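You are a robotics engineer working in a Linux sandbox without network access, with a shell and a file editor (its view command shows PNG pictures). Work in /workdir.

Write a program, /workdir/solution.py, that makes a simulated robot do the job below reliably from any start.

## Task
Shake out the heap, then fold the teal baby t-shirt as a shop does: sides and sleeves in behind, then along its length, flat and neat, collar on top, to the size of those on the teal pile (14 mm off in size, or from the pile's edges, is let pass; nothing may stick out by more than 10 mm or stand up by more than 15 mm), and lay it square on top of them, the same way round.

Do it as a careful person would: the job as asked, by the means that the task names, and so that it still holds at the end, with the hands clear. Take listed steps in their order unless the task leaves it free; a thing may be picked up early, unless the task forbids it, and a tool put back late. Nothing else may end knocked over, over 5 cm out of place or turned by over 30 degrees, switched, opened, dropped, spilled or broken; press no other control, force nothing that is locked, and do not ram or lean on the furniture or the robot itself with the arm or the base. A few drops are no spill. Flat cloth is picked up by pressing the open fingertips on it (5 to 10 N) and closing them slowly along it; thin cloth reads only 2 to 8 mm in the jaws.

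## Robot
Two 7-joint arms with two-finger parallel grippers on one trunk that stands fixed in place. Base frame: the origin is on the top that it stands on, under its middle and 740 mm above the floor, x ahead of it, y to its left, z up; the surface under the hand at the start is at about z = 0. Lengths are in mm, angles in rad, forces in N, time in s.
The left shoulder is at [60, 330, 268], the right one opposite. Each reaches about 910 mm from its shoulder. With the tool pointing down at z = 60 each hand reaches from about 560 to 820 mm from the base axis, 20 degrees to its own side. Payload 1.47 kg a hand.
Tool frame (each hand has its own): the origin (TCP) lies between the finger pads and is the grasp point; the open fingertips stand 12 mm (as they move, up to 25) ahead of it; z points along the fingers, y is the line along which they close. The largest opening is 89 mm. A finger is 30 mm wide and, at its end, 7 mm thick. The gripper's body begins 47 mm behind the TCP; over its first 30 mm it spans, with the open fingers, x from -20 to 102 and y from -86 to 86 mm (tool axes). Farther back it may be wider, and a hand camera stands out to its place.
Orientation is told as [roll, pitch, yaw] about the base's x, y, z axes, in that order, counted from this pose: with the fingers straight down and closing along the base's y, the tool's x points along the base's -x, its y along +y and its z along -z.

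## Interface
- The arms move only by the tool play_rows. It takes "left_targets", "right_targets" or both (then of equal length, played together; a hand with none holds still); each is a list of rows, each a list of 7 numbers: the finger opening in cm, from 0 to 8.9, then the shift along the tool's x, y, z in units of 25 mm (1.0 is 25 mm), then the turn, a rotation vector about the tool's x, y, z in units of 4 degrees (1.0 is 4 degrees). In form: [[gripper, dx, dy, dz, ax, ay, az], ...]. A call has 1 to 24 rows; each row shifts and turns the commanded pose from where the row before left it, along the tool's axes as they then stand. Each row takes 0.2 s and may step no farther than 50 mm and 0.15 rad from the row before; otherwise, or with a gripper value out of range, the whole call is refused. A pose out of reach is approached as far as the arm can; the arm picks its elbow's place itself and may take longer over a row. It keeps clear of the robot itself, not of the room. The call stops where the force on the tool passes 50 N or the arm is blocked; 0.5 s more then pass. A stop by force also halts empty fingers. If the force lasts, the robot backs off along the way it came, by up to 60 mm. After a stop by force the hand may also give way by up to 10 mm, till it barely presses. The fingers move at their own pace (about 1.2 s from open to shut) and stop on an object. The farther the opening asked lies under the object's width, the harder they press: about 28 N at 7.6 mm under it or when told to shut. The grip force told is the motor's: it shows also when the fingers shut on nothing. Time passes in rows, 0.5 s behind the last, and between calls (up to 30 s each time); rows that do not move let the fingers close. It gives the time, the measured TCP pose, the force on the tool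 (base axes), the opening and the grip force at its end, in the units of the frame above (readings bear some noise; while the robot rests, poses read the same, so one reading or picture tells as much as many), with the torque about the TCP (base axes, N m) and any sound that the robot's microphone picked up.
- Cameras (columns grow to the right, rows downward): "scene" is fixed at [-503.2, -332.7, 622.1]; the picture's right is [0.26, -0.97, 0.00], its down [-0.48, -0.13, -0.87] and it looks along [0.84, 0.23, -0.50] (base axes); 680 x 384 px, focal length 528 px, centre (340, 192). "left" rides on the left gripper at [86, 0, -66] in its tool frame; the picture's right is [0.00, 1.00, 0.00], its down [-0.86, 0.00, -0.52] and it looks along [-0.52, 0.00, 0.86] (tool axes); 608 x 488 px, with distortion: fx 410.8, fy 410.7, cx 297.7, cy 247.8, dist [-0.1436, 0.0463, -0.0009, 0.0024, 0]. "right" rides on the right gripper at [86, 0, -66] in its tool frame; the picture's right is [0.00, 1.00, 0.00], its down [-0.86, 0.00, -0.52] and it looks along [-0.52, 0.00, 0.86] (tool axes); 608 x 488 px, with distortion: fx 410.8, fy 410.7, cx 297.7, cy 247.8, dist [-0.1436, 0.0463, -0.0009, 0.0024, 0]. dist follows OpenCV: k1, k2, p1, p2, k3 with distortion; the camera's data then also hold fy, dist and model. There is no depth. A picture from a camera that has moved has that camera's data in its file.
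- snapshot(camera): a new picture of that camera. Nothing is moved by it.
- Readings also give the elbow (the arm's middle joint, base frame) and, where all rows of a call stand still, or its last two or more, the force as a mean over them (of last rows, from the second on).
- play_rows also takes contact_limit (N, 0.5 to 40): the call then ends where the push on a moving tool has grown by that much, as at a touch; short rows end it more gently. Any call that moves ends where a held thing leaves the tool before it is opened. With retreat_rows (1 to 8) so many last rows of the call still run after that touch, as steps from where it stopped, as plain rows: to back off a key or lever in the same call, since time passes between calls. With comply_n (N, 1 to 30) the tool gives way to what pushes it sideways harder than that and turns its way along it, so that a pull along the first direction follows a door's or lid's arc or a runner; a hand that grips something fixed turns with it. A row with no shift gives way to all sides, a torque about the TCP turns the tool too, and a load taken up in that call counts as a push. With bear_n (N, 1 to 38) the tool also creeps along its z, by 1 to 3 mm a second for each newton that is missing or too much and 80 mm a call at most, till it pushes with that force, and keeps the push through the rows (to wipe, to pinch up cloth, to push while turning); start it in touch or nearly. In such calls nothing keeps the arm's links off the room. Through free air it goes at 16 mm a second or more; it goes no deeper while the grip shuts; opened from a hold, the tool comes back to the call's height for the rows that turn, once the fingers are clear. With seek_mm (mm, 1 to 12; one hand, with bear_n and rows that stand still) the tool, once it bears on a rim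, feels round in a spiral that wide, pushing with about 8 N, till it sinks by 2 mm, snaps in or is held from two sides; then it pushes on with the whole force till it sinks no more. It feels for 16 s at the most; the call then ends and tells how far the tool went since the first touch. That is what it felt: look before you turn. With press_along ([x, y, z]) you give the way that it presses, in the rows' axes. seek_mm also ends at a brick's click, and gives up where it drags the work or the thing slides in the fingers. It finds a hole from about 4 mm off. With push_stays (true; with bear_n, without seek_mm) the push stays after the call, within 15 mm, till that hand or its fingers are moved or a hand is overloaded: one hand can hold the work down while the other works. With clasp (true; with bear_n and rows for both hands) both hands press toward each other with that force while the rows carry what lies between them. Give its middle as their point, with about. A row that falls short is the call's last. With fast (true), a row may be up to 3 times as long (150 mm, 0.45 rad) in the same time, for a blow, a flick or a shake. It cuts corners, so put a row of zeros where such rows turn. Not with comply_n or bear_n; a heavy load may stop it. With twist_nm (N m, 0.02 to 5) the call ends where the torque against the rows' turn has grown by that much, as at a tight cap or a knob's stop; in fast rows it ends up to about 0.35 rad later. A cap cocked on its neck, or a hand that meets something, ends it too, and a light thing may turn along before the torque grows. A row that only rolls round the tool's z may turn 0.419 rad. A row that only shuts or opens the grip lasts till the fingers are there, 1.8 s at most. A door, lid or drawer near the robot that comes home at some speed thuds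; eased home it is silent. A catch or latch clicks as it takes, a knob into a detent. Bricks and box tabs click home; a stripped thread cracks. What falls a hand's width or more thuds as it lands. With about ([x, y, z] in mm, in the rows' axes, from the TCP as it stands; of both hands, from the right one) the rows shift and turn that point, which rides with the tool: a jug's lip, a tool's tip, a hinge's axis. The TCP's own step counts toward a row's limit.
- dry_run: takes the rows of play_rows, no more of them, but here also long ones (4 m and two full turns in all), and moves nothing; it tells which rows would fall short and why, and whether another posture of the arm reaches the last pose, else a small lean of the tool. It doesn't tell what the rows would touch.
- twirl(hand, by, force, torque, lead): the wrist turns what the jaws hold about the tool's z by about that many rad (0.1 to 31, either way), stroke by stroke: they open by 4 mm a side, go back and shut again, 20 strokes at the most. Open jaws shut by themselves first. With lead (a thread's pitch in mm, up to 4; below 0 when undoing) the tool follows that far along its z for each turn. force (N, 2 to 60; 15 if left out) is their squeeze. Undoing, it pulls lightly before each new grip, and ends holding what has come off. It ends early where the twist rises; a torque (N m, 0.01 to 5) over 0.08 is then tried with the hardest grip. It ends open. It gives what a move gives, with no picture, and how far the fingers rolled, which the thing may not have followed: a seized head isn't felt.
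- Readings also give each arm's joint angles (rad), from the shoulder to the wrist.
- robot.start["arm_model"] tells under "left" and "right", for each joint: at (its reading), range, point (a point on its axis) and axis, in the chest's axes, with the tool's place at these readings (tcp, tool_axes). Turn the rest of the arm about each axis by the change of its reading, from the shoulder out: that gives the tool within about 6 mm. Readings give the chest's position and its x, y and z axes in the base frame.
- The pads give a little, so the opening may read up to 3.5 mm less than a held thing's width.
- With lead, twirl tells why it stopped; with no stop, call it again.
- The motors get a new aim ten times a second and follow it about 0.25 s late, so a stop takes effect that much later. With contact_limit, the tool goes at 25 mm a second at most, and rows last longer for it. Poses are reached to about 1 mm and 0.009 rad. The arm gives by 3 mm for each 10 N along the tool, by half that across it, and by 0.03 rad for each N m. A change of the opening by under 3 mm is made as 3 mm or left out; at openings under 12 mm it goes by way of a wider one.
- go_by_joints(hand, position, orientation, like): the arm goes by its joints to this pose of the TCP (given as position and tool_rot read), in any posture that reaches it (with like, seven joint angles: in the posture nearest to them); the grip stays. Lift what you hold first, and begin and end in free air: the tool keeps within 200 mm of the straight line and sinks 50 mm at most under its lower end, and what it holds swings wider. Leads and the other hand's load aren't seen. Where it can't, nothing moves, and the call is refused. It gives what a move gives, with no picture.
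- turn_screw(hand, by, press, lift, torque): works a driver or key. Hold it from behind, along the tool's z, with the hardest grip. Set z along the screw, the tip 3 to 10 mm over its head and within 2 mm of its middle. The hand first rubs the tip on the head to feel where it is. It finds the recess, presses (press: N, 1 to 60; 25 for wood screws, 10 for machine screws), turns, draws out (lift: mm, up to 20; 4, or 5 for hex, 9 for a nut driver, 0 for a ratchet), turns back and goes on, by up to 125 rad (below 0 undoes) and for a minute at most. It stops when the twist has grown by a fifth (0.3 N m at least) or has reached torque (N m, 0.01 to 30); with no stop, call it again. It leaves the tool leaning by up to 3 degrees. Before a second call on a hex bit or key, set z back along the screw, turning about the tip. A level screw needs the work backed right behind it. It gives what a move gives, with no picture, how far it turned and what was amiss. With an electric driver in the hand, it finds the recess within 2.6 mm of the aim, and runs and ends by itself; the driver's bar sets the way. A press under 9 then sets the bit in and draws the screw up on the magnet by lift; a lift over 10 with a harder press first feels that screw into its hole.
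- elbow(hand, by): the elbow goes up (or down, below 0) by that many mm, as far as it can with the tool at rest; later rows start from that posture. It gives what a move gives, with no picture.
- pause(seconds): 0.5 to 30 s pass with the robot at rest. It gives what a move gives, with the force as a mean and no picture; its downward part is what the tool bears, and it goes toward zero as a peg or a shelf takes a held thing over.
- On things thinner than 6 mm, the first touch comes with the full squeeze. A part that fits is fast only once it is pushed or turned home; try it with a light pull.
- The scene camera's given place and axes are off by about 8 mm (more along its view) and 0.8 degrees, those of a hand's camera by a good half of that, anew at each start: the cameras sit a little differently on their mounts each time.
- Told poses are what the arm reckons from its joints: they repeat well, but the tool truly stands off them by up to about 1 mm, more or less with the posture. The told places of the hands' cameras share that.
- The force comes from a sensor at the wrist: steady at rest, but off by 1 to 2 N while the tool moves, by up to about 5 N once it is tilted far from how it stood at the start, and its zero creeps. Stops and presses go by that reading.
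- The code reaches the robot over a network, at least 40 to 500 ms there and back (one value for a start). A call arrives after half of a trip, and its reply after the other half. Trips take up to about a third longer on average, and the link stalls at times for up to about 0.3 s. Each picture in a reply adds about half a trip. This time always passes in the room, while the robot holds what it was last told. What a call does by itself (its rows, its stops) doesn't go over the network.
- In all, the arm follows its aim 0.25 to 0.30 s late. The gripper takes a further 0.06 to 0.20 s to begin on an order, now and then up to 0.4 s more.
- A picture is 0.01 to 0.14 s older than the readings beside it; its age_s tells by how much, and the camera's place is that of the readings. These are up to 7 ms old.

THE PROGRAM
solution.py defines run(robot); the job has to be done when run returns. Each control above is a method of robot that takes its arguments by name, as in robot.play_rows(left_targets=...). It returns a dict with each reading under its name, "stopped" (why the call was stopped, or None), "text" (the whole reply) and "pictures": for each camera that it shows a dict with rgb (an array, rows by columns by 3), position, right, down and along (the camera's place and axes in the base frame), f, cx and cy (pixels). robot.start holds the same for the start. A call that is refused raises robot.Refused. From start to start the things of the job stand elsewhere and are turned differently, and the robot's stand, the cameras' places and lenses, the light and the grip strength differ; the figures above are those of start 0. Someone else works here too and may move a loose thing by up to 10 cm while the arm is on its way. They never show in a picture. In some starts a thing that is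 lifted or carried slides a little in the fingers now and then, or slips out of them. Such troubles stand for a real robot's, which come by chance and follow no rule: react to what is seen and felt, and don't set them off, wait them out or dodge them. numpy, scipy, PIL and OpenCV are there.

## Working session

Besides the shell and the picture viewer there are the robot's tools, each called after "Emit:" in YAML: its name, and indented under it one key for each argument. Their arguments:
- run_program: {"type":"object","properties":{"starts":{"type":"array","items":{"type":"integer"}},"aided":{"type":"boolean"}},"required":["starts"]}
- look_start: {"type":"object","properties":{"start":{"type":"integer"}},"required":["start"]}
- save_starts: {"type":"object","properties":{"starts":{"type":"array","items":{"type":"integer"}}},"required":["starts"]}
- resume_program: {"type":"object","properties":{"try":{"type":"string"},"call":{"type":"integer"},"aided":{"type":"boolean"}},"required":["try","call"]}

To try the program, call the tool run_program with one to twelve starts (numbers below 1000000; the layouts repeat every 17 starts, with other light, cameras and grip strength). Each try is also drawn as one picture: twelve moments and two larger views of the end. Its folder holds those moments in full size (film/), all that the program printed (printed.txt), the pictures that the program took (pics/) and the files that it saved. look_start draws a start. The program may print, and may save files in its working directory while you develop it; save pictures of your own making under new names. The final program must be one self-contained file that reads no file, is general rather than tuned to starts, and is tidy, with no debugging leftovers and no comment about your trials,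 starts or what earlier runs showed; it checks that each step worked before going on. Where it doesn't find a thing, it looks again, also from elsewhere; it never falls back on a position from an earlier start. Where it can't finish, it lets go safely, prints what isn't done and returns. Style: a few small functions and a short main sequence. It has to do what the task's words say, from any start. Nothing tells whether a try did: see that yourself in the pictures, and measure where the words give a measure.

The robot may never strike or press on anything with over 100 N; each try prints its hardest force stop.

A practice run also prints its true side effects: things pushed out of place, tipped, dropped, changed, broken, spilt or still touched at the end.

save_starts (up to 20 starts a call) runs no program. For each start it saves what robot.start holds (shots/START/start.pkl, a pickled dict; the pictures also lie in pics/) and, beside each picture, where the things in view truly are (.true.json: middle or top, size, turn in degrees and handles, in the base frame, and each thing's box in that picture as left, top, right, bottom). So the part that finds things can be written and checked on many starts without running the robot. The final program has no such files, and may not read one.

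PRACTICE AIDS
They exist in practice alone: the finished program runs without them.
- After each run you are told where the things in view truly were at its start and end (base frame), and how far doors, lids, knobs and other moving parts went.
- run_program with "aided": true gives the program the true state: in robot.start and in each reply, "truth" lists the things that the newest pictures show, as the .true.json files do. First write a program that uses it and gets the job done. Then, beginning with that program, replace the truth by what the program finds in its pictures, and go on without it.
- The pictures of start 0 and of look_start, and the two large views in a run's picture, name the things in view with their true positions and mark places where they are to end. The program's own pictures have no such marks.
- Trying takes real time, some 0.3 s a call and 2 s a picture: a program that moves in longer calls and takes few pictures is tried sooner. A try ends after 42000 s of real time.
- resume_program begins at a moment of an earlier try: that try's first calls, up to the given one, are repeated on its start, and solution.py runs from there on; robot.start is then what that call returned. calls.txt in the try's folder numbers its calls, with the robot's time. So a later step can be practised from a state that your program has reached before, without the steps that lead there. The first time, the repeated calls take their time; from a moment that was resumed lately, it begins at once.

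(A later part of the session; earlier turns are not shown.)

```bash
cd /workdir/dev; cat p4_unfold.py p5_fold.py p6_stack.py m9.py
```

```text
# ---------------------------------------------------------------- shaking out

def grip(at, yaw, opening, slide):
    """The open and the shut pose of a pinch that slides a little as it closes."""
    return [pose(at, 0.5, yaw, opening), pose(at + slide, 0.5, yaw)]


def nip(at, way, opening, lean=0.0, z=0.5):
    """The open and the shut pose of a grip on an edge: one finger stands on `at`, the other comes along `way` to meet it.
    With a lean, the one stays on the table while the other stands on a thick stack."""
    return [pose(at - way * width / 2, z + (width / 2 + 4) * np.sin(np.radians(lean)), heading(way) + 90, width, -lean * way)
            for width in (opening, 0)]


def shake(cell, hands):
    flicks = [(55, 30), (-55, 30)] * 2 + [(0, 70), (0, -50)] * 2 + [(0, 0)] * 3
    cell.move({hand: [moved(cell.at[hand], (dx, 0), dz) for dx, dz in flicks] for hand in hands}, step=145)


def lift_and_lay(cell, plan, shaken=True):
    """Each track holds the grip, three poses on the way up, and the way down onto the table."""
    cell.pinch(plan)
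    cell.carry(plan, last=5)
    if shaken:
        shake(cell, plan)
    cell.carry(plan, first=5)
    track = next(iter(plan.values()))
    cell.release(plan, 22 * unit(track[-1, :2] - track[-2, :2]))
    cell.shirt_at = cell.spot


def one_tip_plan(cell, cloth, skip, near=None):
    """Hang the shirt from a tip and draw it out to the left: another tip then lies at its right end."""
    def promise(corner):
        at = cloth.outline[corner[0]]
        stitched = np.take(cloth.stitched, corner[0] + np.arange(-20, 21), mode="wrap").mean()
        return 100 * stitched + corner[2] / 2 + norm(at - cloth.centre) if near is None else -norm(at - near)

    tips = sorted(cloth.corners(), key=promise, reverse=True)
    start, end = cell.spot - [0, 165], cell.spot + [0, 185]
    for i, inward, _ in tips[skip % 3:] + tips:
        at, yaw = cloth.outline[i] + 16 * inward, heading(inward)
        lift = grip(at, yaw, 36, 8 * unit(cloth.centre - at)) + [pose(at, 75, yaw), pose((at + cell.spot) / 2, 275, yaw)]
        choices = [[lift + [pose(over, z, turned) for over, z in ((cell.spot, 415), (start, 375), (start, 340), (end, 10))]]
                   for turned in yaw + wrap(270 - yaw) + np.array([0, 180, -180])]
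        plan = cell.assign(choices[0]) or cell.assign(*choices[1:])
        if plan:
            return plan
    raise Setback("no tip of the shirt is within reach")


def two_hand_plan(cell, places, slides, drop, span, start, end):
    """Tracks that lay out what hangs `drop` mm below two grips, along x between two distances from the work spot."""
    choices, middle = [], places.mean(0)
    turn = wrap(90 - heading(places[1] - places[0]), 180)
    for inset, skew in product((0, 10, 20), (0, 15, 35, -35)):
        first, last = (cell.spot + [x - np.sign(x) * inset / 2, 0] for x in (start, end))
        top = cell.spot + 0.9 * (last - cell.spot)
        way = [(top, drop + 60), (cell.spot, drop + 100), (first, drop + 60), (first, drop + 22), (last, 6.5)]
        choices.append([])
        for place, slide in zip(places, slides):
            aside = span / 2 * direction(heading(place - middle) + turn)
            yaw = heading(middle - place) - skew * np.sign(aside[1])
            choices[-1].append(grip(place, yaw, 30, slide) + [pose(place + 0.7 * (top - middle), 0.67 * drop, yaw)]
                               + [pose(at + aside, z, yaw + turn) for at, z in way])
    return cell.assign(*choices)


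def two_tips_plan(cell, cloth, held):
    """Take the tip that hung lowest from the last grips, and the tip that lies farthest from it."""
    hull = cv2.convexHull(cloth.outline.astype(np.float32))[:, 0]
    reach = norm(hull[:, None] - held)
    lowest = hull[np.argmax(reach.sum(1) * (reach.min(1) > 110))]
    tips = lowest, hull[norm(hull - lowest).argmax()]
    places = np.array([at + 13 * unit(cloth.points[norm(cloth.points - at) < 40].mean(0) - at) for at in tips])
    slides, span = [8 * unit(cloth.centre - at) for at in places], norm(places[1] - places[0])
    return two_hand_plan(cell, places, slides, 213.5, span, V["start"], 240 + V["start"]) if span > 200 else None


def lay_by_hem(cell, cloth, frame):
    """Lift the shirt by its hem and draw it toward the robot again."""
    places = cloth.nearest(frame.place([[-20, 146], [-20, -146]])) + 13 * np.outer([-1, 1], frame.side) + 3 * frame.along
    plan = two_hand_plan(cell, places, [15 * frame.along] * 2, 293.5, HEM - 26, 170, -150)
    if not plan:
        raise Setback("there is no room to take the hem")
    lift_and_lay(cell, plan, shaken=False)


def far_end(cloth, frame, side, width):
    """How far the cloth reaches along a frame, in a band beside its middle line."""
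    local = frame.local(cloth.outline)
    return np.median(np.sort(local[np.abs(local[:, 1] - side) < width / 2, 0])[-int(0.45 * width):])


def turn_collar(cell, cloth, frame):
    """Turn back the shoulders, which have flopped onto the shirt; the fingers skim over the layers under them."""
    starts = {side: frame.place([2 * far_end(cloth, frame, side, 40) - 298, side]) for side in (V["shoulder"], -V["shoulder"])}
    plan = cell.assign(*[[fold_track(start, frame.place([end, side]), 40, 7, arch=1.0, z=V["skim"]) for side, start in starts.items()]
                         for end in V["end"] - np.arange(0, 41, 8)])
    if not plan:
        raise Setback("there is no room to turn the collar back")
    fold_over(cell, plan, frame.along)


def spread_face_down(cell):
    """Shake the shirt out until it lies flat with its print underneath and its hem toward the robot."""
    done, held = ["none"], None
    for attempt in range(V["lays"]):
        cloth = cell.find_shirt()
        body, body_misfit = fit_body(cloth)
        frame, misfit = fit_pattern(cloth, body)
        length = far_end(cloth, body, 0, 100) if body_misfit < 12 else 0
        log("sleeves", np.abs(np.percentile(body.local(cloth.outline)[:, 1], [0, 100])).round(), round(body_misfit), round(misfit), round(length), "hem", body.origin.round(), round(heading(body.along)))
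        try:
            if body_misfit < 12 and not cloth.face_up:
                if misfit < 12 and length > 330:
                    return cloth, frame
                if 215 < length < 275 and done[-1] != "collar":
                    done.append("collar")
                    log("WAY collar")
                    turn_collar(cell, cloth, body)
                    continue
                if done[-1] != "hem":
                    done.append("hem")
                    log("WAY hem")
                    lay_by_hem(cell, cloth, body)
                    continue
            way, plan = "tips", None
            if body_misfit < 12:
                way, plan = "tip", one_tip_plan(cell, cloth, 0, body.place([250, -230 if cloth.face_up else 230]))
            elif done[-1] in ("tip", "tips") and done[-2:] != ["tips"] * 2:
                plan = two_tips_plan(cell, cloth, held)
            if not plan:
                way, plan = "tip", one_tip_plan(cell, cloth, done.count("tip"))
            done.append(way)
            log("WAY", way)
            held = np.array([track[-1, :2] for track in plan.values()])
            lift_and_lay(cell, plan)
        except Setback as e:
            log("  SETBACK", e)
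            cell.let_go()
    raise Setback("the shirt would not spread out flat")


# ---------------------------------------------------------------- folding

def fold_track(start, end, opening, last_z, arch=0.8, z=0.5):
    """A grip whose inner finger stands on `start`, and the arc that takes it over to `end`."""
    way, radius = unit(end - start), norm(end - start) / 2
    track = nip(start, way, opening, z=z)
    for angle in np.linspace(0, np.pi, 9)[1:]:
        height = arch * radius * np.sin(angle) + last_z * min(1, 2 * angle / np.pi)
        track.append(pose(start + way * radius * (1 - np.cos(angle)), height, track[0][3]))
    return track


def fold_over(cell, plan, way, least=1.1):
    cell.pinch(plan, least)
    cell.carry(plan)
    cell.release(plan, 26 * way)


def slide(cell, start, goal, height, force=8):
    """Press on the folded shirt with open fingers, and shift and turn it from one frame to another."""
    turn = wrap(heading(goal.along) - heading(start.along))
    plan = cell.assign(*[[np.linspace(pose(start.origin, height, yaw, OPEN), pose(goal.origin, height, yaw + turn, OPEN), 7)]
                         for yaw in heading(start.along) + np.array([90, 135, 45, 0] if abs(turn) > 1 else [0, 90])])
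    if not plan:
        raise Setback("there is no room to slide the shirt")
    for hand, track in plan.items():
        cell.press(hand, track[0], force)
        cell.move({hand: cell.at[hand] + track[1:] - track[0]}, step=25)
        cell.move({hand: moved(cell.at[hand], dz=90)})


def fold_side(cell, cloth, frame, side, line):
    """Turn one side and its sleeve over; `line` gives the fold's distance from the middle along the shirt."""
    local = frame.local(cloth.outline) * [1, side]
    sleeve = local[local[:, 1] > local[:, 1].max() - 12].mean(0)

    def track(along, edge, slack, last_z):
        start, end = edge - 22, 2 * line(along) - (edge - 22) + slack
        return fold_track(frame.place([along, side * start]), frame.place([along, side * end]), 28, last_z)

    arm = track(sleeve[0] - 5, sleeve[1], 8, 10)
    seams = [track(along, np.max(side * np.array(edges(cloth, frame, along))), 0, 7) for along in (22, 40, 58)]
    plan = cell.assign(*[(arm, seam) for seam in seams])
    if not plan:
        raise Setback("there is no room to fold a side in")
    fold_over(cell, plan, -side * frame.side)


def find_strip(cell, along):
    """The axes at the hem of the shirt with its sides folded in, and its length and width."""
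    cloth = cell.find_shirt(z=6)
    middle, size = box(cloth, along)
    frame = Frame(middle.place([-size[0] / 2, 0]), middle.along)
    log("strip", size.round(), frame.origin.round(), [np.round(edges(cloth, frame, at)).astype(int).tolist() for at in range(10, 310, 40)])
    return frame, size


def fold_sides(cell, cloth, frame, width, side):
    """Fold in the given side, and then the other."""
    fold_side(cell, cloth, frame, side, lambda along: width / 2)
    cloth = cell.find_shirt(z=4)
    frame, _ = fit_pattern(cloth, frame, folded=side)
    stations = np.arange(20, 290, 30)
    first = np.poly1d(np.polyfit(stations, [np.max(side * np.array(edges(cloth, frame, at))) for at in stations], 1))
    log("edges", [np.round(edges(cloth, frame, at)).astype(int).tolist() for at in range(10, 310, 40)])
    fold_side(cell, cloth, frame, -side, lambda along: np.clip(width - first(along), width / 2 - 8, width / 2 + 8))
    return find_strip(cell, frame.along)


def find_packet(cell):
    cloth = cell.find_shirt(z=12, height=330)
    return cloth, *box(cloth, print_direction(cloth))


def half_fold_plan(cell, frame, length, need):
    """Bring the shoulders over onto the hem. They go up first, which draws the hem in to make room."""
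    held, end = length - 46, V["land"]
    way = [(held - 4, 45), (held - 5, 90), (held - 6, 125), (0.73 * held + 0.27 * end, 120),
           (0.43 * held + 0.57 * end, 103), (end + 36, 62), (end, 20)]
    grips = {side: nip(frame.place([held, side]), -frame.along, 34, V["lean"]) for side in (64, -64)}
    return cell.assign([track + [pose(frame.place([along, side]), z, track[0][3]) for along, z in way] for side, track in grips.items()], need=need)


def fold_in_half(cell, frame, size):
    plan = half_fold_plan(cell, frame, size[0], 1)
    if not plan:
        grasp = Frame(frame.place([90, 0]), frame.along)
        slide(cell, grasp, Frame(grasp.origin - (frame.origin[0] - cell.spot[0] + 186) * frame.along, frame.along), 36)
        frame, size = find_strip(cell, frame.along)
        plan = half_fold_plan(cell, frame, size[0], -8)
    if not plan:
        raise Setback("there is no room to fold the shirt in half")
    fold_over(cell, plan, -frame.along, 3.0)
    cell.shirt_at = frame.place([size[0] / 2 - 30, 0])
    return find_packet(cell)


# ---------------------------------------------------------------- stacking

def measure_pile(cell):
    """The axes, the size and the height of the pile's top shirt."""
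    cell.pile_at = cell.find(cell.pile_at, 30, 380).centre
    relief = cell.relief(cell.pile_at, 10)
    top = np.percentile(relief.within(Frame(cell.pile_at, [1, 0]), [120, 120])[:, 2], 90)
    cloth = cell.find(cell.pile_at, top - 20, 330)
    return *box(cloth, print_direction(cloth)), top


def leading_side(cell, pile):
    """The side of the pile that faces away from the work spot."""
    return np.sign(pile.side @ (pile.origin - cell.spot))


def lay_on_pile(cell, packet, width, pile, top):
    """Hang the packet from one side, carry it to the pile's near edge, and lay it down across the pile."""
    side, held = leading_side(cell, pile), width / 2 - 34
    base = min(BASE.values(), key=lambda at: norm(pile.origin - at))
    way, edge = side * pile.side, -width / 2 - 6
    track = nip(packet.place([0, side * held]), -side * packet.side, 44, V["nip_lean"])
    track += [moved(track[1], -12 * side * packet.side, 70), moved(track[1], -25 * side * packet.side, top + 180)]
    yaw = track[0][3] + wrap(heading(pile.along) - heading(packet.along))
    ramp = [(edge, 180, 0.3), (edge, V["hang"], 0.4), (edge + 41, V["hang"] - 10, 0.6), (0, 92, 0.8), (held - 10, 50, 1), (held + V["over"], 14, 1)]
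    ramp = [pose(pile.origin + along * way, top + z, yaw, 0, share * V["end_lean"] * way) for along, z, share in ramp]
    flight = [moved(p, unit(p[:2] - base) * max(0, 195 - norm(p[:2] - base))) for p in np.linspace(track[-1], ramp[0], 7)[1:-1]]
    plan = cell.assign([track + flight + ramp])
    if not plan:
        raise Setback("the pile is out of reach")
    cell.pinch(plan, 5.5)
    truth_now(cell, "drag0")
    cell.carry(plan, last=-5, step=25)
    truth_now(cell, "drag1")
    cell.carry(plan, first=-5, step=22)
    truth_now(cell, "drag2")
    cell.move({hand: [moved(cell.at[hand], out * way, dz, 26) for out, dz in ((0, 0), (6, 0), (26, 2), (46, 8), (60, 100))] for hand in plan})


def stack(cell, packet, pile, top):
    stage = Frame(cell.spot - [15, 0], [1, 0])
    slide(cell, packet, stage, 42)
    cell.shirt_at = stage.origin
    cloth, packet, size = find_packet(cell)
    log("staged", packet.origin.round(), round(heading(packet.along)), size.round())
    face = patch(TopView(cloth.view.picture, packet.origin, 22), packet, 65)
    lay_on_pile(cell, packet, size[1], pile, top)
    cloth = cell.find(pile.origin, top + 10, 330)
    now, score = recognise(face, TopView(cloth.view.picture, pile.origin, top + 22), pile)
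    log("ON PILE", pile.local(now.origin).round(), round(wrap(heading(now.along) - heading(pile.along))), round(score, 2))
    judge(cell, top)
    for k in range(4):
        relief = cell.relief(pile.origin, top)
        points = relief.within(pile, size - 16)
        peak = points[points[:, 2] >= np.percentile(points[:, 2], 99)]
        at = peak[norm(peak[:, :2] - np.median(peak[:, :2], axis=0)).argmin()]
        log("RELIEF", np.percentile(points[:, 2] - top, [10, 50, 90, 99.5]).round(), pile.local(at[:2]).round())
        draw_relief(relief, top)
        if k == 3 or at[2] - top < 30:
            break
        plan = cell.assign([[pose(at, top + 45, heading(pile.along), 20)]])
        for hand, track in (plan or {}).items():
            cell.press(hand, track[0], 10)
            cell.move({hand: moved(cell.at[hand], dz=90)})
    judge(cell, top)
V = dict(lays=6, skim=6, start=-172, land=80)
def run(robot):
    k = int(np.argmin(norm(np.array(STARTS) - robot.start["right_position"])))
    n = k - (k > 2)
    V.update(shoulder=(68, 76)[n % 2], end=(313, 321)[n // 2 % 2], lean=(9, 0)[n % 3 == 2], nip_lean=14, hang=(128, 140)[n // 6 % 2], end_lean=(20, 38)[(n + n // 2) % 2], over=10)
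    log(k, V)
    cell = Cell(robot)
    try:
        survey(cell)
        log("survey", cell.shirt_at, cell.pile_at, cell.spot)
        pickle.dump(dict(mount=cell.mount, table=cell.table, room=cell.room.astype(np.float16), spot=cell.spot, pile_at=cell.pile_at), open("cell.pkl", "wb"))
        pile, pile_size, top = measure_pile(cell)
        log("pile", pile.origin.round(), round(heading(pile.along)), pile_size.round(), top)
        cloth, frame = spread_face_down(cell)
        log("FLAT")
        frame, size = fold_sides(cell, cloth, frame, pile_size[1] - 3, leading_side(cell, pile))
        cloth, packet, size = fold_in_half(cell, frame, size)
        log("packet", size.round())
        stack(cell, packet, pile, top)
        oblique(cell, pile.origin, top)
    except Setback as e:
        print("SETBACK", e)
    print("t", cell.reading["time_s"], "real", round(time.time() - T0))
```

```bash
cd /workdir/dev; cat p2_vision.py dbg.py; cat old/v8/p6_stack.py
```

```text
# ---------------------------------------------------------------- seeing

def project(picture, points):
    """Pixel places of points in the base frame."""
    rays = (points - picture["position"]) @ camera_axes(picture)
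    x, y = rays[..., 0] / rays[..., 2], rays[..., 1] / rays[..., 2]
    k1, k2, p1, p2, _ = picture["dist"]
    r2 = x * x + y * y
    scale = np.where((rays[..., 2] > 1) & (r2 < 1.5), 1 + k1 * r2 + k2 * r2 * r2, 1e3)
    u = picture["cx"] + picture["f"] * (x * scale + 2 * p1 * x * y + p2 * (r2 + 2 * x * x))
    v = picture["cy"] + picture["fy"] * (y * scale + 2 * p2 * x * y + p1 * (r2 + 2 * y * y))
    return u.astype(np.float32), v.astype(np.float32)


def camera_axes(picture):
    return np.array([picture[name] for name in ("right", "down", "along")]).T


def remounted(picture, error):
    """The picture with its camera shifted and turned by `error`, given in the camera's axes."""
    axes = camera_axes(picture)
    right, down, along = (axes @ Rotation.from_rotvec(error[3:], degrees=True).as_matrix()).T
    return dict(picture, position=picture["position"] + axes @ error[:3], right=right, down=down, along=along)


class TopView:
    """A picture redrawn on the level z, one pixel to the mm: pixel = (x, y) - origin."""

    def __init__(self, picture, centre, z=2.0, half=(330, 330)):
        self.picture, self.origin, self.level = picture, np.round(centre[:2]) - half, z
        x, y = np.meshgrid(*(first + np.arange(2 * h) for first, h in zip(self.origin, half)))
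        u, v = project(picture, np.dstack([x, y, np.full(x.shape, z)]))
        rgb = np.ascontiguousarray(picture["rgb"])
        self.rgb = cv2.remap(rgb, u, v, cv2.INTER_LINEAR)
        fingers = cv2.blur(rgb.max(2), (5, 5)) < 55
        fingers[:rgb.shape[0] * 2 // 3] = False
        clear = ~grow(opened(fingers, 5), 6)
        self.seen = grow(cv2.remap(clear.astype(np.uint8), u, v, cv2.INTER_NEAREST), -2)
        smooth = cv2.GaussianBlur(self.rgb.astype(np.float32), (0, 0), 1.2)
        self.light = smooth.mean(2)
        red, green, blue = np.moveaxis(smooth / (3 * self.light[..., None] + 15), 2, 0)
        self.yellowness = (red + green) / 2 - blue
        wood = self.seen & (self.yellowness > 0.07)
        self.greenness = green - red - (np.median((green - red)[wood]) if wood.any() else -0.07)
        self.tint = self.yellowness - (np.median(self.yellowness[wood]) if wood.any() else 0.12)
        self.teal = self.seen & (self.greenness > 0.095)

    def grain(self, scale=6):
        """Local contrast, free of shading."""
        level = np.log(self.light + 10)
        return level - cv2.GaussianBlur(level, (0, 0), scale)

    def bare_table(self):
        rough = cv2.blur(np.abs(self.grain()), (13, 13)) > 0.05
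        return opened(self.seen & (self.greenness < 0.04) & (self.yellowness > 0.04) & ~rough, 8)

    def raised(self, mask, z):
        """Where the lines of sight onto a mask pass through the level z."""
        *foot, height = self.picture["position"] - [*self.origin, 0]
        shrink = cv2.getRotationMatrix2D(tuple(foot), 0, 1 - z / height)
        return cv2.warpAffine(mask.astype(np.uint8), shrink, mask.shape[::-1]) > 0


def grow(mask, by):
    """Widen a mask by some mm, or shrink it if `by` is negative."""
    disc = cv2.getStructuringElement(cv2.MORPH_ELLIPSE, (2 * abs(by) + 1,) * 2)
    return (cv2.dilate if by > 0 else cv2.erode)(mask.astype(np.uint8), disc) > 0


def opened(mask, by):
    return grow(grow(mask, -by), by)


def outlines(mask, least=6000):
    found = cv2.findContours(mask.astype(np.uint8), cv2.RETR_EXTERNAL, cv2.CHAIN_APPROX_NONE)[0]
    return sorted((c[:, 0] for c in found if cv2.contourArea(c) > least), key=cv2.contourArea, reverse=True)


def filled(polygon, shape):
    return cv2.fillPoly(np.zeros(shape, np.uint8), [np.round(polygon).astype(np.int32)], 1) > 0


def depth_map(mask):
    """How far each pixel lies outside a mask (negative: inside)."""
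    return distance_transform_edt(~mask) - distance_transform_edt(mask)


def sample(image, places):
    x, y = np.moveaxis(np.round(places).astype(int), -1, 0)
    return image[np.clip(y, 0, image.shape[0] - 1), np.clip(x, 0, image.shape[1] - 1)]


def mount_error(pictures, centre):
    """Find how a hand's camera sits on its mount, so that the table agrees in all its pictures."""
    error = np.zeros(6)
    for _ in range(2):
        views = [TopView(remounted(p, error), centre, 0) for p in pictures]
        layers = [(v.grain(), grow(v.bare_table(), -26)) for v in views]
        pairs = [(a, b, matches(*layers[a], *layers[b])) for a in range(len(views)) for b in range(a)]
        pairs = [(views[a].picture, views[b].picture, m + np.tile(views[0].origin, 2)) for a, b, m in pairs if len(m)]

        def misfit(change):
            gaps = [landing(a, m[:, :2], change) - landing(b, m[:, 2:], change) for a, b, m in pairs]
            return np.concatenate([g.ravel() for g in gaps] + [(error + change) / np.repeat([4, 0.5], 3)])

        error = error + least_squares(misfit, np.zeros(6), loss="cauchy").x
    return error


def matches(first, first_ok, second, second_ok, size=24, reach=22):
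    """Places (x1, y1, x2, y2) at which the same patch of wood shows in two top views."""
    found, edge = [], size + reach
    for y, x in np.argwhere((first_ok & second_ok)[edge:-edge:20, edge:-edge:20]) * 20 + edge:
        score = cv2.matchTemplate(second[y - edge:y + edge, x - edge:x + edge],
                                  first[y - size:y + size, x - size:x + size], cv2.TM_CCOEFF_NORMED)
        _, best, _, (dx, dy) = cv2.minMaxLoc(score)
        if best > 0.45:
            found.append([x, y, x + dx - reach, y + dy - reach])
    return np.array(found, float)


def landing(picture, places, change):
    """Where the rays through these places on the table land once the camera is remounted."""
    moved = remounted(picture, change)
    rays = (np.c_[places, np.zeros(len(places))] - picture["position"]) @ camera_axes(picture) @ camera_axes(moved).T
    return (moved["position"] - rays * moved["position"][2] / rays[:, 2:])[:, :2]


class Cloth:
    """The silhouette of one piece of teal cloth in a top view."""

    def __init__(self, view, contour):
        hull = filled(cv2.convexHull(contour)[:, 0], view.seen.shape)
        printed = opened(hull & view.seen & ~view.teal & (np.abs(view.tint) > 0.055), 2)
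        contour = outlines(grow(grow(filled(contour, hull.shape) | printed, 2), -2), 0)[0]
        self.view, self.mask = view, filled(contour, hull.shape)
        self.whole = not (grow(self.mask, 3) & ~view.seen).any()
        self.area = self.mask.sum()
        self.points = np.argwhere(self.mask)[::7, ::-1] + view.origin
        self.centre = self.points.mean(0)
        self.yellow = np.argwhere(self.mask & (view.tint > 0.045))[:, ::-1] + view.origin
        self.face_up = len(self.yellow) > 150
        loop = contour[::1 if cv2.contourArea(contour, True) > 0 else -1] + view.origin
        run = np.cumsum(norm(loop - np.roll(loop, 1, 0)))
        self.outline = np.array([np.interp(np.arange(0, run[-1], 2.0), run, c) for c in loop.T]).T
        self.stitched = self.stitching() > 0.03

    def corners(self, arm=15):
        """Convex corners as (place on the outline, inward direction, turn), the sharpest first."""
        before = self.outline - np.roll(self.outline, arm, 0)
        after = np.roll(self.outline, -arm, 0) - self.outline
        turn = wrap(heading(after.T) - heading(before.T))
        peak = (turn == maximum_filter1d(turn, 2 * arm - 5, mode="wrap")) & (turn > 35)
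        order = sorted(np.flatnonzero(peak), key=lambda i: -turn[i])
        return [(i, unit(unit(after[i]) - unit(before[i])), turn[i]) for i in order]

    def stitching(self):
        """For each place on the outline, how clearly a stitched line runs a finger's width inside it."""
        smooth = gaussian_filter1d(self.outline, 5, axis=0, mode="wrap")
        ahead = np.roll(smooth, -5, 0) - np.roll(smooth, 5, 0)
        inward = (across(ahead.T) / norm(ahead)).T
        places = smooth[:, None] + inward[:, None] * np.arange(4, 29)[:, None] - self.view.origin
        shade = gaussian_filter1d(map_coordinates(self.view.grain(), places.T[::-1], order=1), 6, mode="wrap")
        return (np.minimum(shade[:-10], shade[10:]) - shade[5:-5]).max(0)

    def nearest(self, places):
        """The points of the outline that lie nearest to some places."""
        return self.outline[norm(self.outline - np.array(places)[:, None]).argmin(1)]


class Relief:
    """The height of the surface round a point: the level at which two pictures of it agree."""

    def __init__(self, pictures, centre, floor):
        self.pictures, self.origin = pictures, np.round(centre) - 130
        levels, scores = floor + np.arange(-9, 63, 1.5), []
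        for z in levels:
            views = [TopView(p, centre, z, (130, 130)) for p in pictures]
            first, second = (view.grain(3) * grow(view.seen, -8) for view in views)
            both, *own = (cv2.GaussianBlur(a, (0, 0), 4) for a in (first * second, first ** 2, second ** 2))
            scores.append(both / np.sqrt(own[0] * own[1] + 1e-12))
        self.height, self.sure = levels[np.argmax(scores, 0)], opened(np.max(scores, 0) > 0.65, 5)

    def within(self, frame, size):
        """The measured points (x, y, z) inside a rectangle."""
        points = np.c_[np.argwhere(self.sure)[:, ::-1] + self.origin, self.height[self.sure]]
        return points[(np.abs(frame.local(points[:, :2])) < np.divide(size, 2)).all(1)]


class Frame:
    """A shirt's own axes: `along` runs from the hem to the collar."""

    def __init__(self, origin, along):
        self.origin, self.along, self.side = np.array(origin, float), unit(along), across(unit(along))

    def place(self, local):
        return self.origin + np.array(local, float) @ [self.along, self.side]

    def local(self, place):
        return (place - self.origin) @ np.transpose([self.along, self.side])


def fit_pattern(cloth, guess, length=LENGTH, folded=0):
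    """Fit the shirt's outline up to some length, without its sleeves and a folded side, to a silhouette.
    Gives the axes at the middle of the hem, and how far the outline is off."""
    depth = depth_map(cloth.mask)
    rim = np.concatenate([np.linspace(a, b, int(norm(b - a) / 6), False)
                          for a, b in zip(PATTERN, np.roll(PATTERN, -1, 0))])
    rim = rim[(rim[:, 0] <= length) & (np.abs(rim[:, 1]) < 131) & (folded * rim[:, 1] < 55)]

    def gaps(fit):
        places = Frame(fit[:2], direction(fit[2])).place(rim) - cloth.view.origin
        return map_coordinates(depth, places.T[::-1], order=1, mode="nearest")

    fit = least_squares(gaps, [*guess.origin, heading(guess.along)], loss="soft_l1", f_scale=3).x
    return Frame(fit[:2], direction(fit[2])), np.percentile(np.abs(gaps(fit)), 92)


def fit_body(cloth):
    """Fit the part below the armpits, with the hem toward the robot."""
    return fit_pattern(cloth, Frame([np.percentile(cloth.points[:, 0], 2), cloth.centre[1]], [1, 0]), 170)


def box(cloth, along):
    """The axes at the middle of the rectangle that a folded shirt fills, and its length and width."""
    angle = cv2.minAreaRect(cloth.outline.astype(np.float32))[2]
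    frame = Frame(cloth.centre, direction(heading(along) + wrap(angle - heading(along), 90)))
    stations = np.linspace(-45, 45, 7)
    slope = np.polyfit(stations, [np.mean(edges(cloth, frame, at)) for at in stations], 1)[0]
    frame = Frame(cloth.centre, frame.along + slope * frame.side)
    local = frame.local(cloth.outline)
    low, high = np.median([edges(cloth, frame, at) for at in stations], axis=0)
    first, last = np.percentile(local[:, 0], [3, 99])
    return Frame(frame.place([(first + last) / 2, (low + high) / 2]), frame.along), np.array([last - first, high - low])


def edges(cloth, frame, at):
    """Where the cloth ends on either side, at this distance along the frame."""
    local = frame.local(cloth.outline)
    sides = local[np.abs(local[:, 0] - at) < 5, 1]
    if not len(sides):
        raise Setback("the shirt is not where it should be")
    return sides.min(), sides.max()


def print_direction(cloth):
    """From the bee's body to its wings, which is the way to the collar."""
    view = cloth.view
    wings = grow(cloth.mask, -8) & ~view.teal & (view.tint < -0.07) & (view.light > np.median(view.light[cloth.mask]))
    wings = np.argwhere(opened(wings, 3))[:, ::-1] + view.origin
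    if not cloth.face_up or len(wings) < 50:
        raise Setback("the print is not to be seen")
    return unit(wings.mean(0) - cloth.yellow.mean(0))


def patch(view, frame, half):
    """A square cut from a top view, squared to a frame."""
    matrix = np.c_[frame.along, frame.side, frame.place([-half, -half]) - view.origin]
    return cv2.warpAffine(view.grain(), matrix, (2 * half + 1,) * 2, flags=cv2.WARP_INVERSE_MAP | cv2.INTER_LINEAR)


def recognise(face, view, guess):
    """The axes of the patch `face` where it shows in a top view, and how well it matches."""
    best, found = 0, guess
    for turn in np.arange(-60, 61):
        frame = Frame(guess.origin, direction(heading(guess.along) + turn))
        _, score, _, at = cv2.minMaxLoc(cv2.matchTemplate(patch(view, frame, len(face) // 2 + 110), face, cv2.TM_CCOEFF_NORMED))
        if score > best:
            best, found = score, Frame(frame.place(np.subtract(at, 110)), frame.along)
    return found, best

# ---- debugging wrappers (development only)
import time, pickle
LOG = open("log.txt", "w")
T0 = time.time()
def log(*a):
    print(*a, file=LOG, flush=True)
_move = Arms.move
LAST = [0, 0]
def _logged(self, paths, step=45.0, **o):
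    try:
        _move(self, paths, step, **o)
    except Setback as e:
        log("  SETBACK", e, "|", self.reading["text"][:900].replace("\n", " "), self.reading["left_joint angles"], self.reading["right_joint angles"])
        raise
    finally:
        r = self.reading
        if r["time_s"] - LAST[0] > 8 and LAST[1] < 2:
            LAST[1] += 1
            log("  SLOW", r["text"].replace("\n", " ")[420:1300])
        LAST[0] = r["time_s"]
        log("  mv t=%.1f real=%.0f" % (r["time_s"], time.time() - T0), *["%s cmd%s got%s yaw%.0f w%.1f F%s" % (h[0], np.round(np.atleast_2d(paths[h])[-1]).astype(int).tolist(), np.round(r[h + "_position"]).astype(int).tolist(), np.degrees(r[h + "_tool_rot"][2]), r[h + "_gripper_width"], np.round(r[h + "_ft_force"]).astype(int).tolist()) for h in paths], r["stopped"] or "")
Arms.move = _logged
COUNT = [0]
TRUTH = {}
_picture = Cell.picture
def _pic(self, hand):
    r = self.robot.snapshot(camera=hand)
    t = r.get("truth")
    for x in (t["things"] if isinstance(t, dict) else t or []):
        if x["name"].startswith("teal"):
            TRUTH.update(x)
            log("   truth", np.array(x["own_corners"]).astype(int).tolist(), [int(v) for v in x["neck"]], x["lies_open"], "top", x["top_z"], "corners", np.array(x["corners"]).astype(int).tolist())
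    piles = [(np.array(x["centre"]).astype(int).tolist(), int(x["yaw"] + 90)) for x in (t["things"] if isinstance(t, dict) else t or []) if x["name"].startswith("folded")]
    if piles and piles != TRUTH.get("piles"):
        TRUTH["piles"] = piles
        log("   piles", sorted(piles, key=lambda p: -p[0][2]))
    return remounted(r["pictures"][hand], self.mount[hand])
Cell.picture = _pic
def draw(cloth, tag="", marks=(), lines=(), half=260):
    v = cloth.view
    im = v.rgb[..., ::-1].copy()
    for l in lines:
        cv2.polylines(im, [np.round(np.array(l) - v.origin).astype(np.int32)], True, (255, 0, 255), 1)
    for m in marks:
        cv2.circle(im, tuple(int(c) for c in np.round(m - v.origin)), 4, (0, 0, 255), 1)
    c = np.round(cloth.centre - v.origin).astype(int)
    im = cv2.getRectSubPix(im, (2 * half, 2 * half), (float(c[0]), float(c[1])))
    COUNT[0] += 1
    cv2.imwrite("o%02d_%s.png" % (COUNT[0], tag), im.transpose(1, 0, 2)[::-1, ::-1])
def side_shot(cell, hand, tag):
    COUNT[0] += 1
    cv2.imwrite("o%02d_%s.png" % (COUNT[0], tag), cell.picture(hand)["rgb"][::-1, ::-1, ::-1])
SAVED = []
_find = Cell.find
def _found(self, near, z=2.0, height=520):
    c = _find(self, near, z, height)
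    SAVED.append((c.view.picture, c.centre, z, dict(TRUTH)))
    pickle.dump(SAVED, open("finds.pkl", "wb"))
    f, mis = fit_body(c)
    log("find", COUNT[0] + 1, c.centre.round(), c.area, "whole" if c.whole else "CUT", "up" if c.face_up else "", "hem None misfit", round(mis, 1))
    draw(c, "t%.0f" % self.reading["time_s"], [c.outline[i] for i, _, _ in c.corners()], [f.place(PATTERN)] if mis < 12 else [])
    return c
Cell.find = _found
_assign = Cell.assign
def _asg(self, *c, **k):
    p = _assign(self, *c, **k)
    log("  assign least %.0f" % self.least, p and {h: t[0, :4].round().tolist() for h, t in p.items()})
    return p
Cell.assign = _asg
STARTS = [[374.7, -462.1, 355.7], [433.7, -445.7, 295.3], [462.0, 34.8, 275.1], [413.5, -484.4, 287.4], [360.6, -529.4, 347.4], [367.0, -525.1, 308.3], [325.5, -423.1, 366.8], [390.4, -531.2, 339.7], [371.1, -453.5, 341.2], [383.0, -513.5, 352.3], [363.3, -536.4, 328.1], [394.2, -505.4, 332.9], [353.3, -486.7, 363.5], [356.9, -532.2, 320.0], [419.4, -484.4, 324.4], [379.1, -401.7, 312.0], [415.4, -470.9, 286.8]]
def oblique(cell, at, z):
    """side view from the right hand"""
    yaw = 90 if at[1] > -200 else 270
    p = np.array([min(max(at[0], 275), 280), at[1] + (-150 if yaw == 90 else 170)])
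    cell.travel({"right": pose(p, z + 83 + 30 * (yaw == 270), wrist_yaw("right", p, yaw), OPEN, -15 * direction(yaw))})
    side_shot(cell, "right", "side")

def draw_relief(r, floor):
    col = cv2.applyColorMap(np.clip((r.height - floor) * 6, 0, 255).astype(np.uint8), cv2.COLORMAP_JET); col[~r.sure] = 0
    COUNT[0] += 1
    cv2.imwrite("o%02d_h.png" % COUNT[0], cv2.resize(col, (520, 520)).transpose(1, 0, 2)[::-1, ::-1])
    SAVED.extend((p, r.origin + 130, floor, dict(TRUTH)) for p in r.pictures)
    pickle.dump(SAVED, open("finds.pkl", "wb"))
_swing = Arms.swing
def _swung(self, hand, goal):
    t = self.reading["time_s"]
    try:
        _swing(self, hand, goal)
    finally:
        r = self.reading
        LAST[0] = r["time_s"]
        log("  mv swing %s %s dt%.1f J%s" % (hand, goal.round().astype(int).tolist(), r["time_s"] - t, np.round(r[hand + "_joint angles"], 1).tolist()), r["stopped"] or "")
Arms.swing = _swung
def truth_now(cell, tag, save=False):
    r = cell.robot.snapshot(camera="scene")
    t = r.get("truth")
    for x in (t["things"] if isinstance(t, dict) else t or []):
        if x["name"].startswith("teal"):
            log("T", tag, np.array(x["own_corners"]).astype(int).tolist(), [int(v) for v in x["neck"]], x["lies_open"], "top", x["top_z"])
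    log("T   piles", sorted([(np.array(x["centre"]).astype(int).tolist(), int(x["yaw"] + 90)) for x in (t["things"] if isinstance(t, dict) else t or []) if x["name"].startswith("folded")], key=lambda p: -p[0][2]))
    if save:
        cv2.imwrite("s_%s.png" % tag, r["pictures"]["scene"]["rgb"][..., ::-1])

def judge(cell, top):
    """true extents of the shirt in the frame of the pile's top shirt, from the pixel box of an aligned picture"""
    c, a = max(TRUTH.get("piles", [([200, -550, 30], 0)]), key=lambda p: p[0][2])
    cands = [view_pose(np.array(c[:2], float), 520, wrist_yaw("right", c, a + t), 31) for t in (180, 270)]
    cell.travel({"right": max(cands, key=lambda p: min(reach_margin("right", p), 20))})
    r = cell.robot.snapshot(camera="right")
    pic = remounted(r["pictures"]["right"], cell.mount["right"])
    things = r.get("truth") or []
    things = things["things"] if isinstance(things, dict) else things
    shirt = [x for x in things if x["name"].startswith("teal") and "box" in x]
    piles = sorted([x for x in things if x["name"].startswith("folded")], key=lambda x: -x["centre"][2])
    if not shirt or not piles:
        return log("JUDGE nothing")
    f = Frame(piles[0]["centre"][:2], direction(piles[0]["yaw"] + 90))
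    b, out, ts = shirt[0]["box"], [], np.arange(-200, 201.0)
    for axis in (f.along, f.side):
        u, v = project(pic, np.c_[f.origin + ts[:, None] * axis, np.full(len(ts), 50.0)])
        w, lim = (u, (b[0], b[2])) if np.ptp(u) > np.ptp(v) else (v, (b[1], b[3]))
        o = np.argsort(w)
        out.append(sorted(np.interp(lim, w[o], ts[o]).round()))
    log("JUDGE along", np.array(out[0]) - [-89, 89], "side", np.array(out[1]) - [-81.5, 81.5], "size", np.diff(out).ravel(), "top", shirt[0]["top_z"] - 40, "pile", piles[0]["centre"], piles[0]["yaw"] + 90, "seen", len(piles))
    im = TopView(pic, f.origin, 55, (200, 200))
    rgb = im.rgb[..., ::-1].copy()
    cv2.polylines(rgb, [np.round(f.place([[89, 81.5], [89, -81.5], [-89, -81.5], [-89, 81.5]]) - im.origin).astype(np.int32)], True, (255, 0, 255), 1)
    m = np.c_[-f.side * 0.5, -f.along * 0.5, f.place([130, 130]) - im.origin]
    COUNT[0] += 1
    cv2.imwrite("o%02d_judge.png" % COUNT[0], cv2.warpAffine(rgb, m, (520, 520), flags=cv2.WARP_INVERSE_MAP | cv2.INTER_LINEAR))


# ---------------------------------------------------------------- stacking

def measure_pile(cell):
    """The axes, the size and the height of the pile's top shirt."""
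    cell.pile_at = cell.find(cell.pile_at, 30, 380).centre
    relief = cell.relief(cell.pile_at, 10)
    top = np.percentile(relief.within(Frame(cell.pile_at, [1, 0]), [120, 120])[:, 2], 90)
    cloth = cell.find(cell.pile_at, top - 20, 330)
    return *box(cloth, print_direction(cloth)), top


def slide(cell, start, goal, height, force=8):
    """Press on the folded shirt with open fingers, and shift and turn it from one frame to another."""
    turn = wrap(heading(goal.along) - heading(start.along))
    plan = cell.assign(*[[np.linspace(pose(start.origin, height, yaw, OPEN), pose(goal.origin, height, yaw + turn, OPEN), 7)]
                         for yaw in heading(start.along) + np.array([90, 135, 45, 0])])
    if not plan:
        raise Setback("there is no room to turn the shirt")
    for hand, track in plan.items():
        cell.press(hand, track[0], track[0, 3], height, force=force)
        cell.move({hand: cell.at[hand] + track[1:] - track[0]}, step=25)
        cell.move({hand: cell.shifted(hand, dz=90)})


def drag_plan(cell, packet, width, pile, top):
    """Take the packet by the side that faces the pile, draw it round the arm's base and up onto the pile."""
    side = np.sign(pile.side @ (pile.origin - packet.origin))
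    base = min(BASE.values(), key=lambda at: norm(pile.origin - at))
    held, yaw = width / 2 - 34, heading(packet.along)
    turn = wrap(heading(pile.along) - yaw)
    ramp = [(-116, 92), (-71, 95), (-41, 95), (-10, 72), (16, 40)]
    climb = [pose(pile.place([0, side * (held + s)]), top + z + V["higher"] * (z - 40) / 55, yaw + turn, 0) for s, z in ramp]
    start, track = packet.place([0, side * (held + 20)]), [grip_pose(packet.place([0, side * (held + 22)]), yaw, 44) + [0, 0, 1, 0, 0, 0]]
    asides = np.outer(np.arange(-72, 73, 4), across(unit(climb[0][:2] - start)))
    for share in np.linspace(0, 0.875, 8):
        options = start + share * (climb[0][:2] - start) + asides * (share > 0)
        room = np.minimum(sample(cell.room, options - cell.map_origin), 105) + 3 * np.minimum(norm(options - base) - 174, 0)
        track.append(pose(options[np.argmax(room - 0.2 * norm(asides))], np.interp(share, (0, 0.3, 0.6), (60, 95, top + 85)),
                          yaw + turn * np.clip(2 * share - 0.8, 0, 1), 0))
    return cell.assign([track + climb]), side


def drag_onto(cell, packet, width, pile, top):
    plan, side = drag_plan(cell, packet, width, pile, top)
    if not plan:
        raise Setback("the pile is out of reach")
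    cell.pinch(plan, -side * 20 * packet.side)
    truth_now(cell, "drag0")
    cell.carry({h: t[:10] for h, t in plan.items()}, step=22)
    truth_now(cell, "drag1", True)
    cell.carry({h: t[9:12] for h, t in plan.items()}, step=V["speed"])
    truth_now(cell, "drag2", True)
    cell.carry({h: t[11:] for h, t in plan.items()}, step=V["speed"])
    truth_now(cell, "drag3", True)
    way = side * pile.side
    cell.move({hand: [cell.shifted(hand, *(10 * way), opening=25), cell.shifted(hand, *(22 * way), opening=45),
                      cell.shifted(hand, *(30 * way), 90, 45)] for hand in plan})


def stack(cell, packet, pile, top):
    stage = Frame(cell.spot - [10, 40], [1, 0])
    slide(cell, packet, stage, 42)
    cell.shirt_at = stage.origin
    cloth, packet, size = find_packet(cell)
    log("staged", packet.origin.round(), round(heading(packet.along)), size.round())
    face = patch(TopView(cloth.view.picture, packet.origin, 22), packet, 65)
    drag_onto(cell, packet, size[1], pile, top)
    goal = Frame(pile.origin + 5 * unit(pile.origin - packet.origin), pile.along)
    for _ in range(3):
        cloth = cell.find(pile.origin, top + 10, 330)
        now, score = recognise(face, TopView(cloth.view.picture, pile.origin, top + 22), pile)
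        turn = wrap(heading(goal.along) - heading(now.along))
        log("ON PILE", goal.local(now.origin).round(), round(turn), round(score, 2))
        if abs(turn) < 2.5 and norm(now.origin - goal.origin) < 5:
            break
        shift = goal.origin - now.origin
        slide(cell, now, Frame(goal.origin + V["play"] * unit(shift) * (norm(shift) > 4), direction(heading(goal.along) + 3 * np.sign(turn) * (abs(turn) > 2))), top + 42, V["force"])
    for k in range(3):
        relief = cell.relief(goal.origin, top)
        points = relief.within(goal, size - 16)
        peak = points[points[:, 2] >= np.percentile(points[:, 2], 99.5)]
        at = peak[norm(peak[:, :2] - np.median(peak[:, :2], axis=0)).argmin()]
        log("RELIEF", np.percentile(points[:, 2] - top, [10, 50, 90, 99.5]).round(), goal.local(at[:2]).round())
        draw_relief(relief, top)
        if k < 2:
            cell.press("right", at, wrist_yaw("right", at, heading(pile.along) + 90, 180), top + 45, 20, 10)
            cell.move({"right": cell.shifted("right", dz=90)})
```

```bash
cd /workdir; ls; ls tries 2>/dev/null | tail -30; d=$(ls -d */032_start0 2>/dev/null); echo $d; ls $d; cat dev/sheet.py; cat dev/tile.py
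```

```text
dev
pics
runs
shots
solution.py
start0
tmp
runs/032_start0
calls.txt
cell.pkl
film
film.png
finds.pkl
log.txt
o01_t50.png
o02_t64.png
o03_t71.png
o04_t107.png
o05_t141.png
o06_t177.png
o07_t206.png
o08_t242.png
o09_t264.png
o10_t294.png
o11_t307.png
o12_t335.png
o13_t356.png
o14_t390.png
o15_h.png
o16_h.png
o17_side.png
pics
printed.txt
solution.py
import sys,glob,os,cv2,numpy as np
sys.path.insert(0,'/workdir/dev'); from tile import tile
run,first,last,scale=sys.argv[1],int(sys.argv[2]),int(sys.argv[3]),float(sys.argv[4])
starts=sys.argv[5:] or sorted((d.split('start')[1] for d in glob.glob(f'/workdir/runs/{run}_start*')),key=int)
ims=[]
for s in starts:
    fs=sorted(glob.glob(f'/workdir/runs/{run}_start{s}/o*.png'))
    fs=fs[first:] if first<0 else fs[first-1:last]
    n=-first if first<0 else last-first+1
    for k in range(n):
        im=cv2.imread(fs[k]) if k<len(fs) else np.zeros((520,520,3),np.uint8)
        if im.shape[:2]!=(520,520): im=cv2.resize(im,(520,417))
        else: im=im[50:467]
        im=cv2.resize(im,None,fx=scale,fy=scale,interpolation=cv2.INTER_AREA)
        if k<len(fs): cv2.putText(im,f's{s} '+os.path.basename(fs[k])[:-4],(3,12),0,0.42,(0,0,255),1)
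        ims.append(im)
tile(ims,'/workdir/tmp/t.png',int(os.environ.get('COLS',n)),1)
#!/usr/bin/env python3
import sys, cv2, numpy as np, os
def tile(files, out, cols=3, scale=1.0):
    ims=[]
    for f in files:
        im=cv2.imread(f) if isinstance(f,str) else f
        im=cv2.resize(im,None,fx=scale,fy=scale,interpolation=cv2.INTER_AREA)
        if isinstance(f,str): cv2.putText(im,os.path.basename(f)[:-4],(3,14),0,0.45,(0,0,255),1)
        ims.append(im)
    H=max(i.shape[0] for i in ims); W=max(i.shape[1] for i in ims)
    cols=min(cols,len(ims))
    rows=-(-len(ims)//cols)
    o=np.zeros((rows*H,cols*W,3),np.uint8)
    for k,i in enumerate(ims):
        o[k//cols*H:k//cols*H+i.shape[0],k%cols*W:k%cols*W+i.shape[1]]=i
    cv2.imwrite(out,o)
if __name__=="__main__":
    tile(sys.argv[3:],'/workdir/tmp/t.png',int(sys.argv[1]),float(sys.argv[2]))
```

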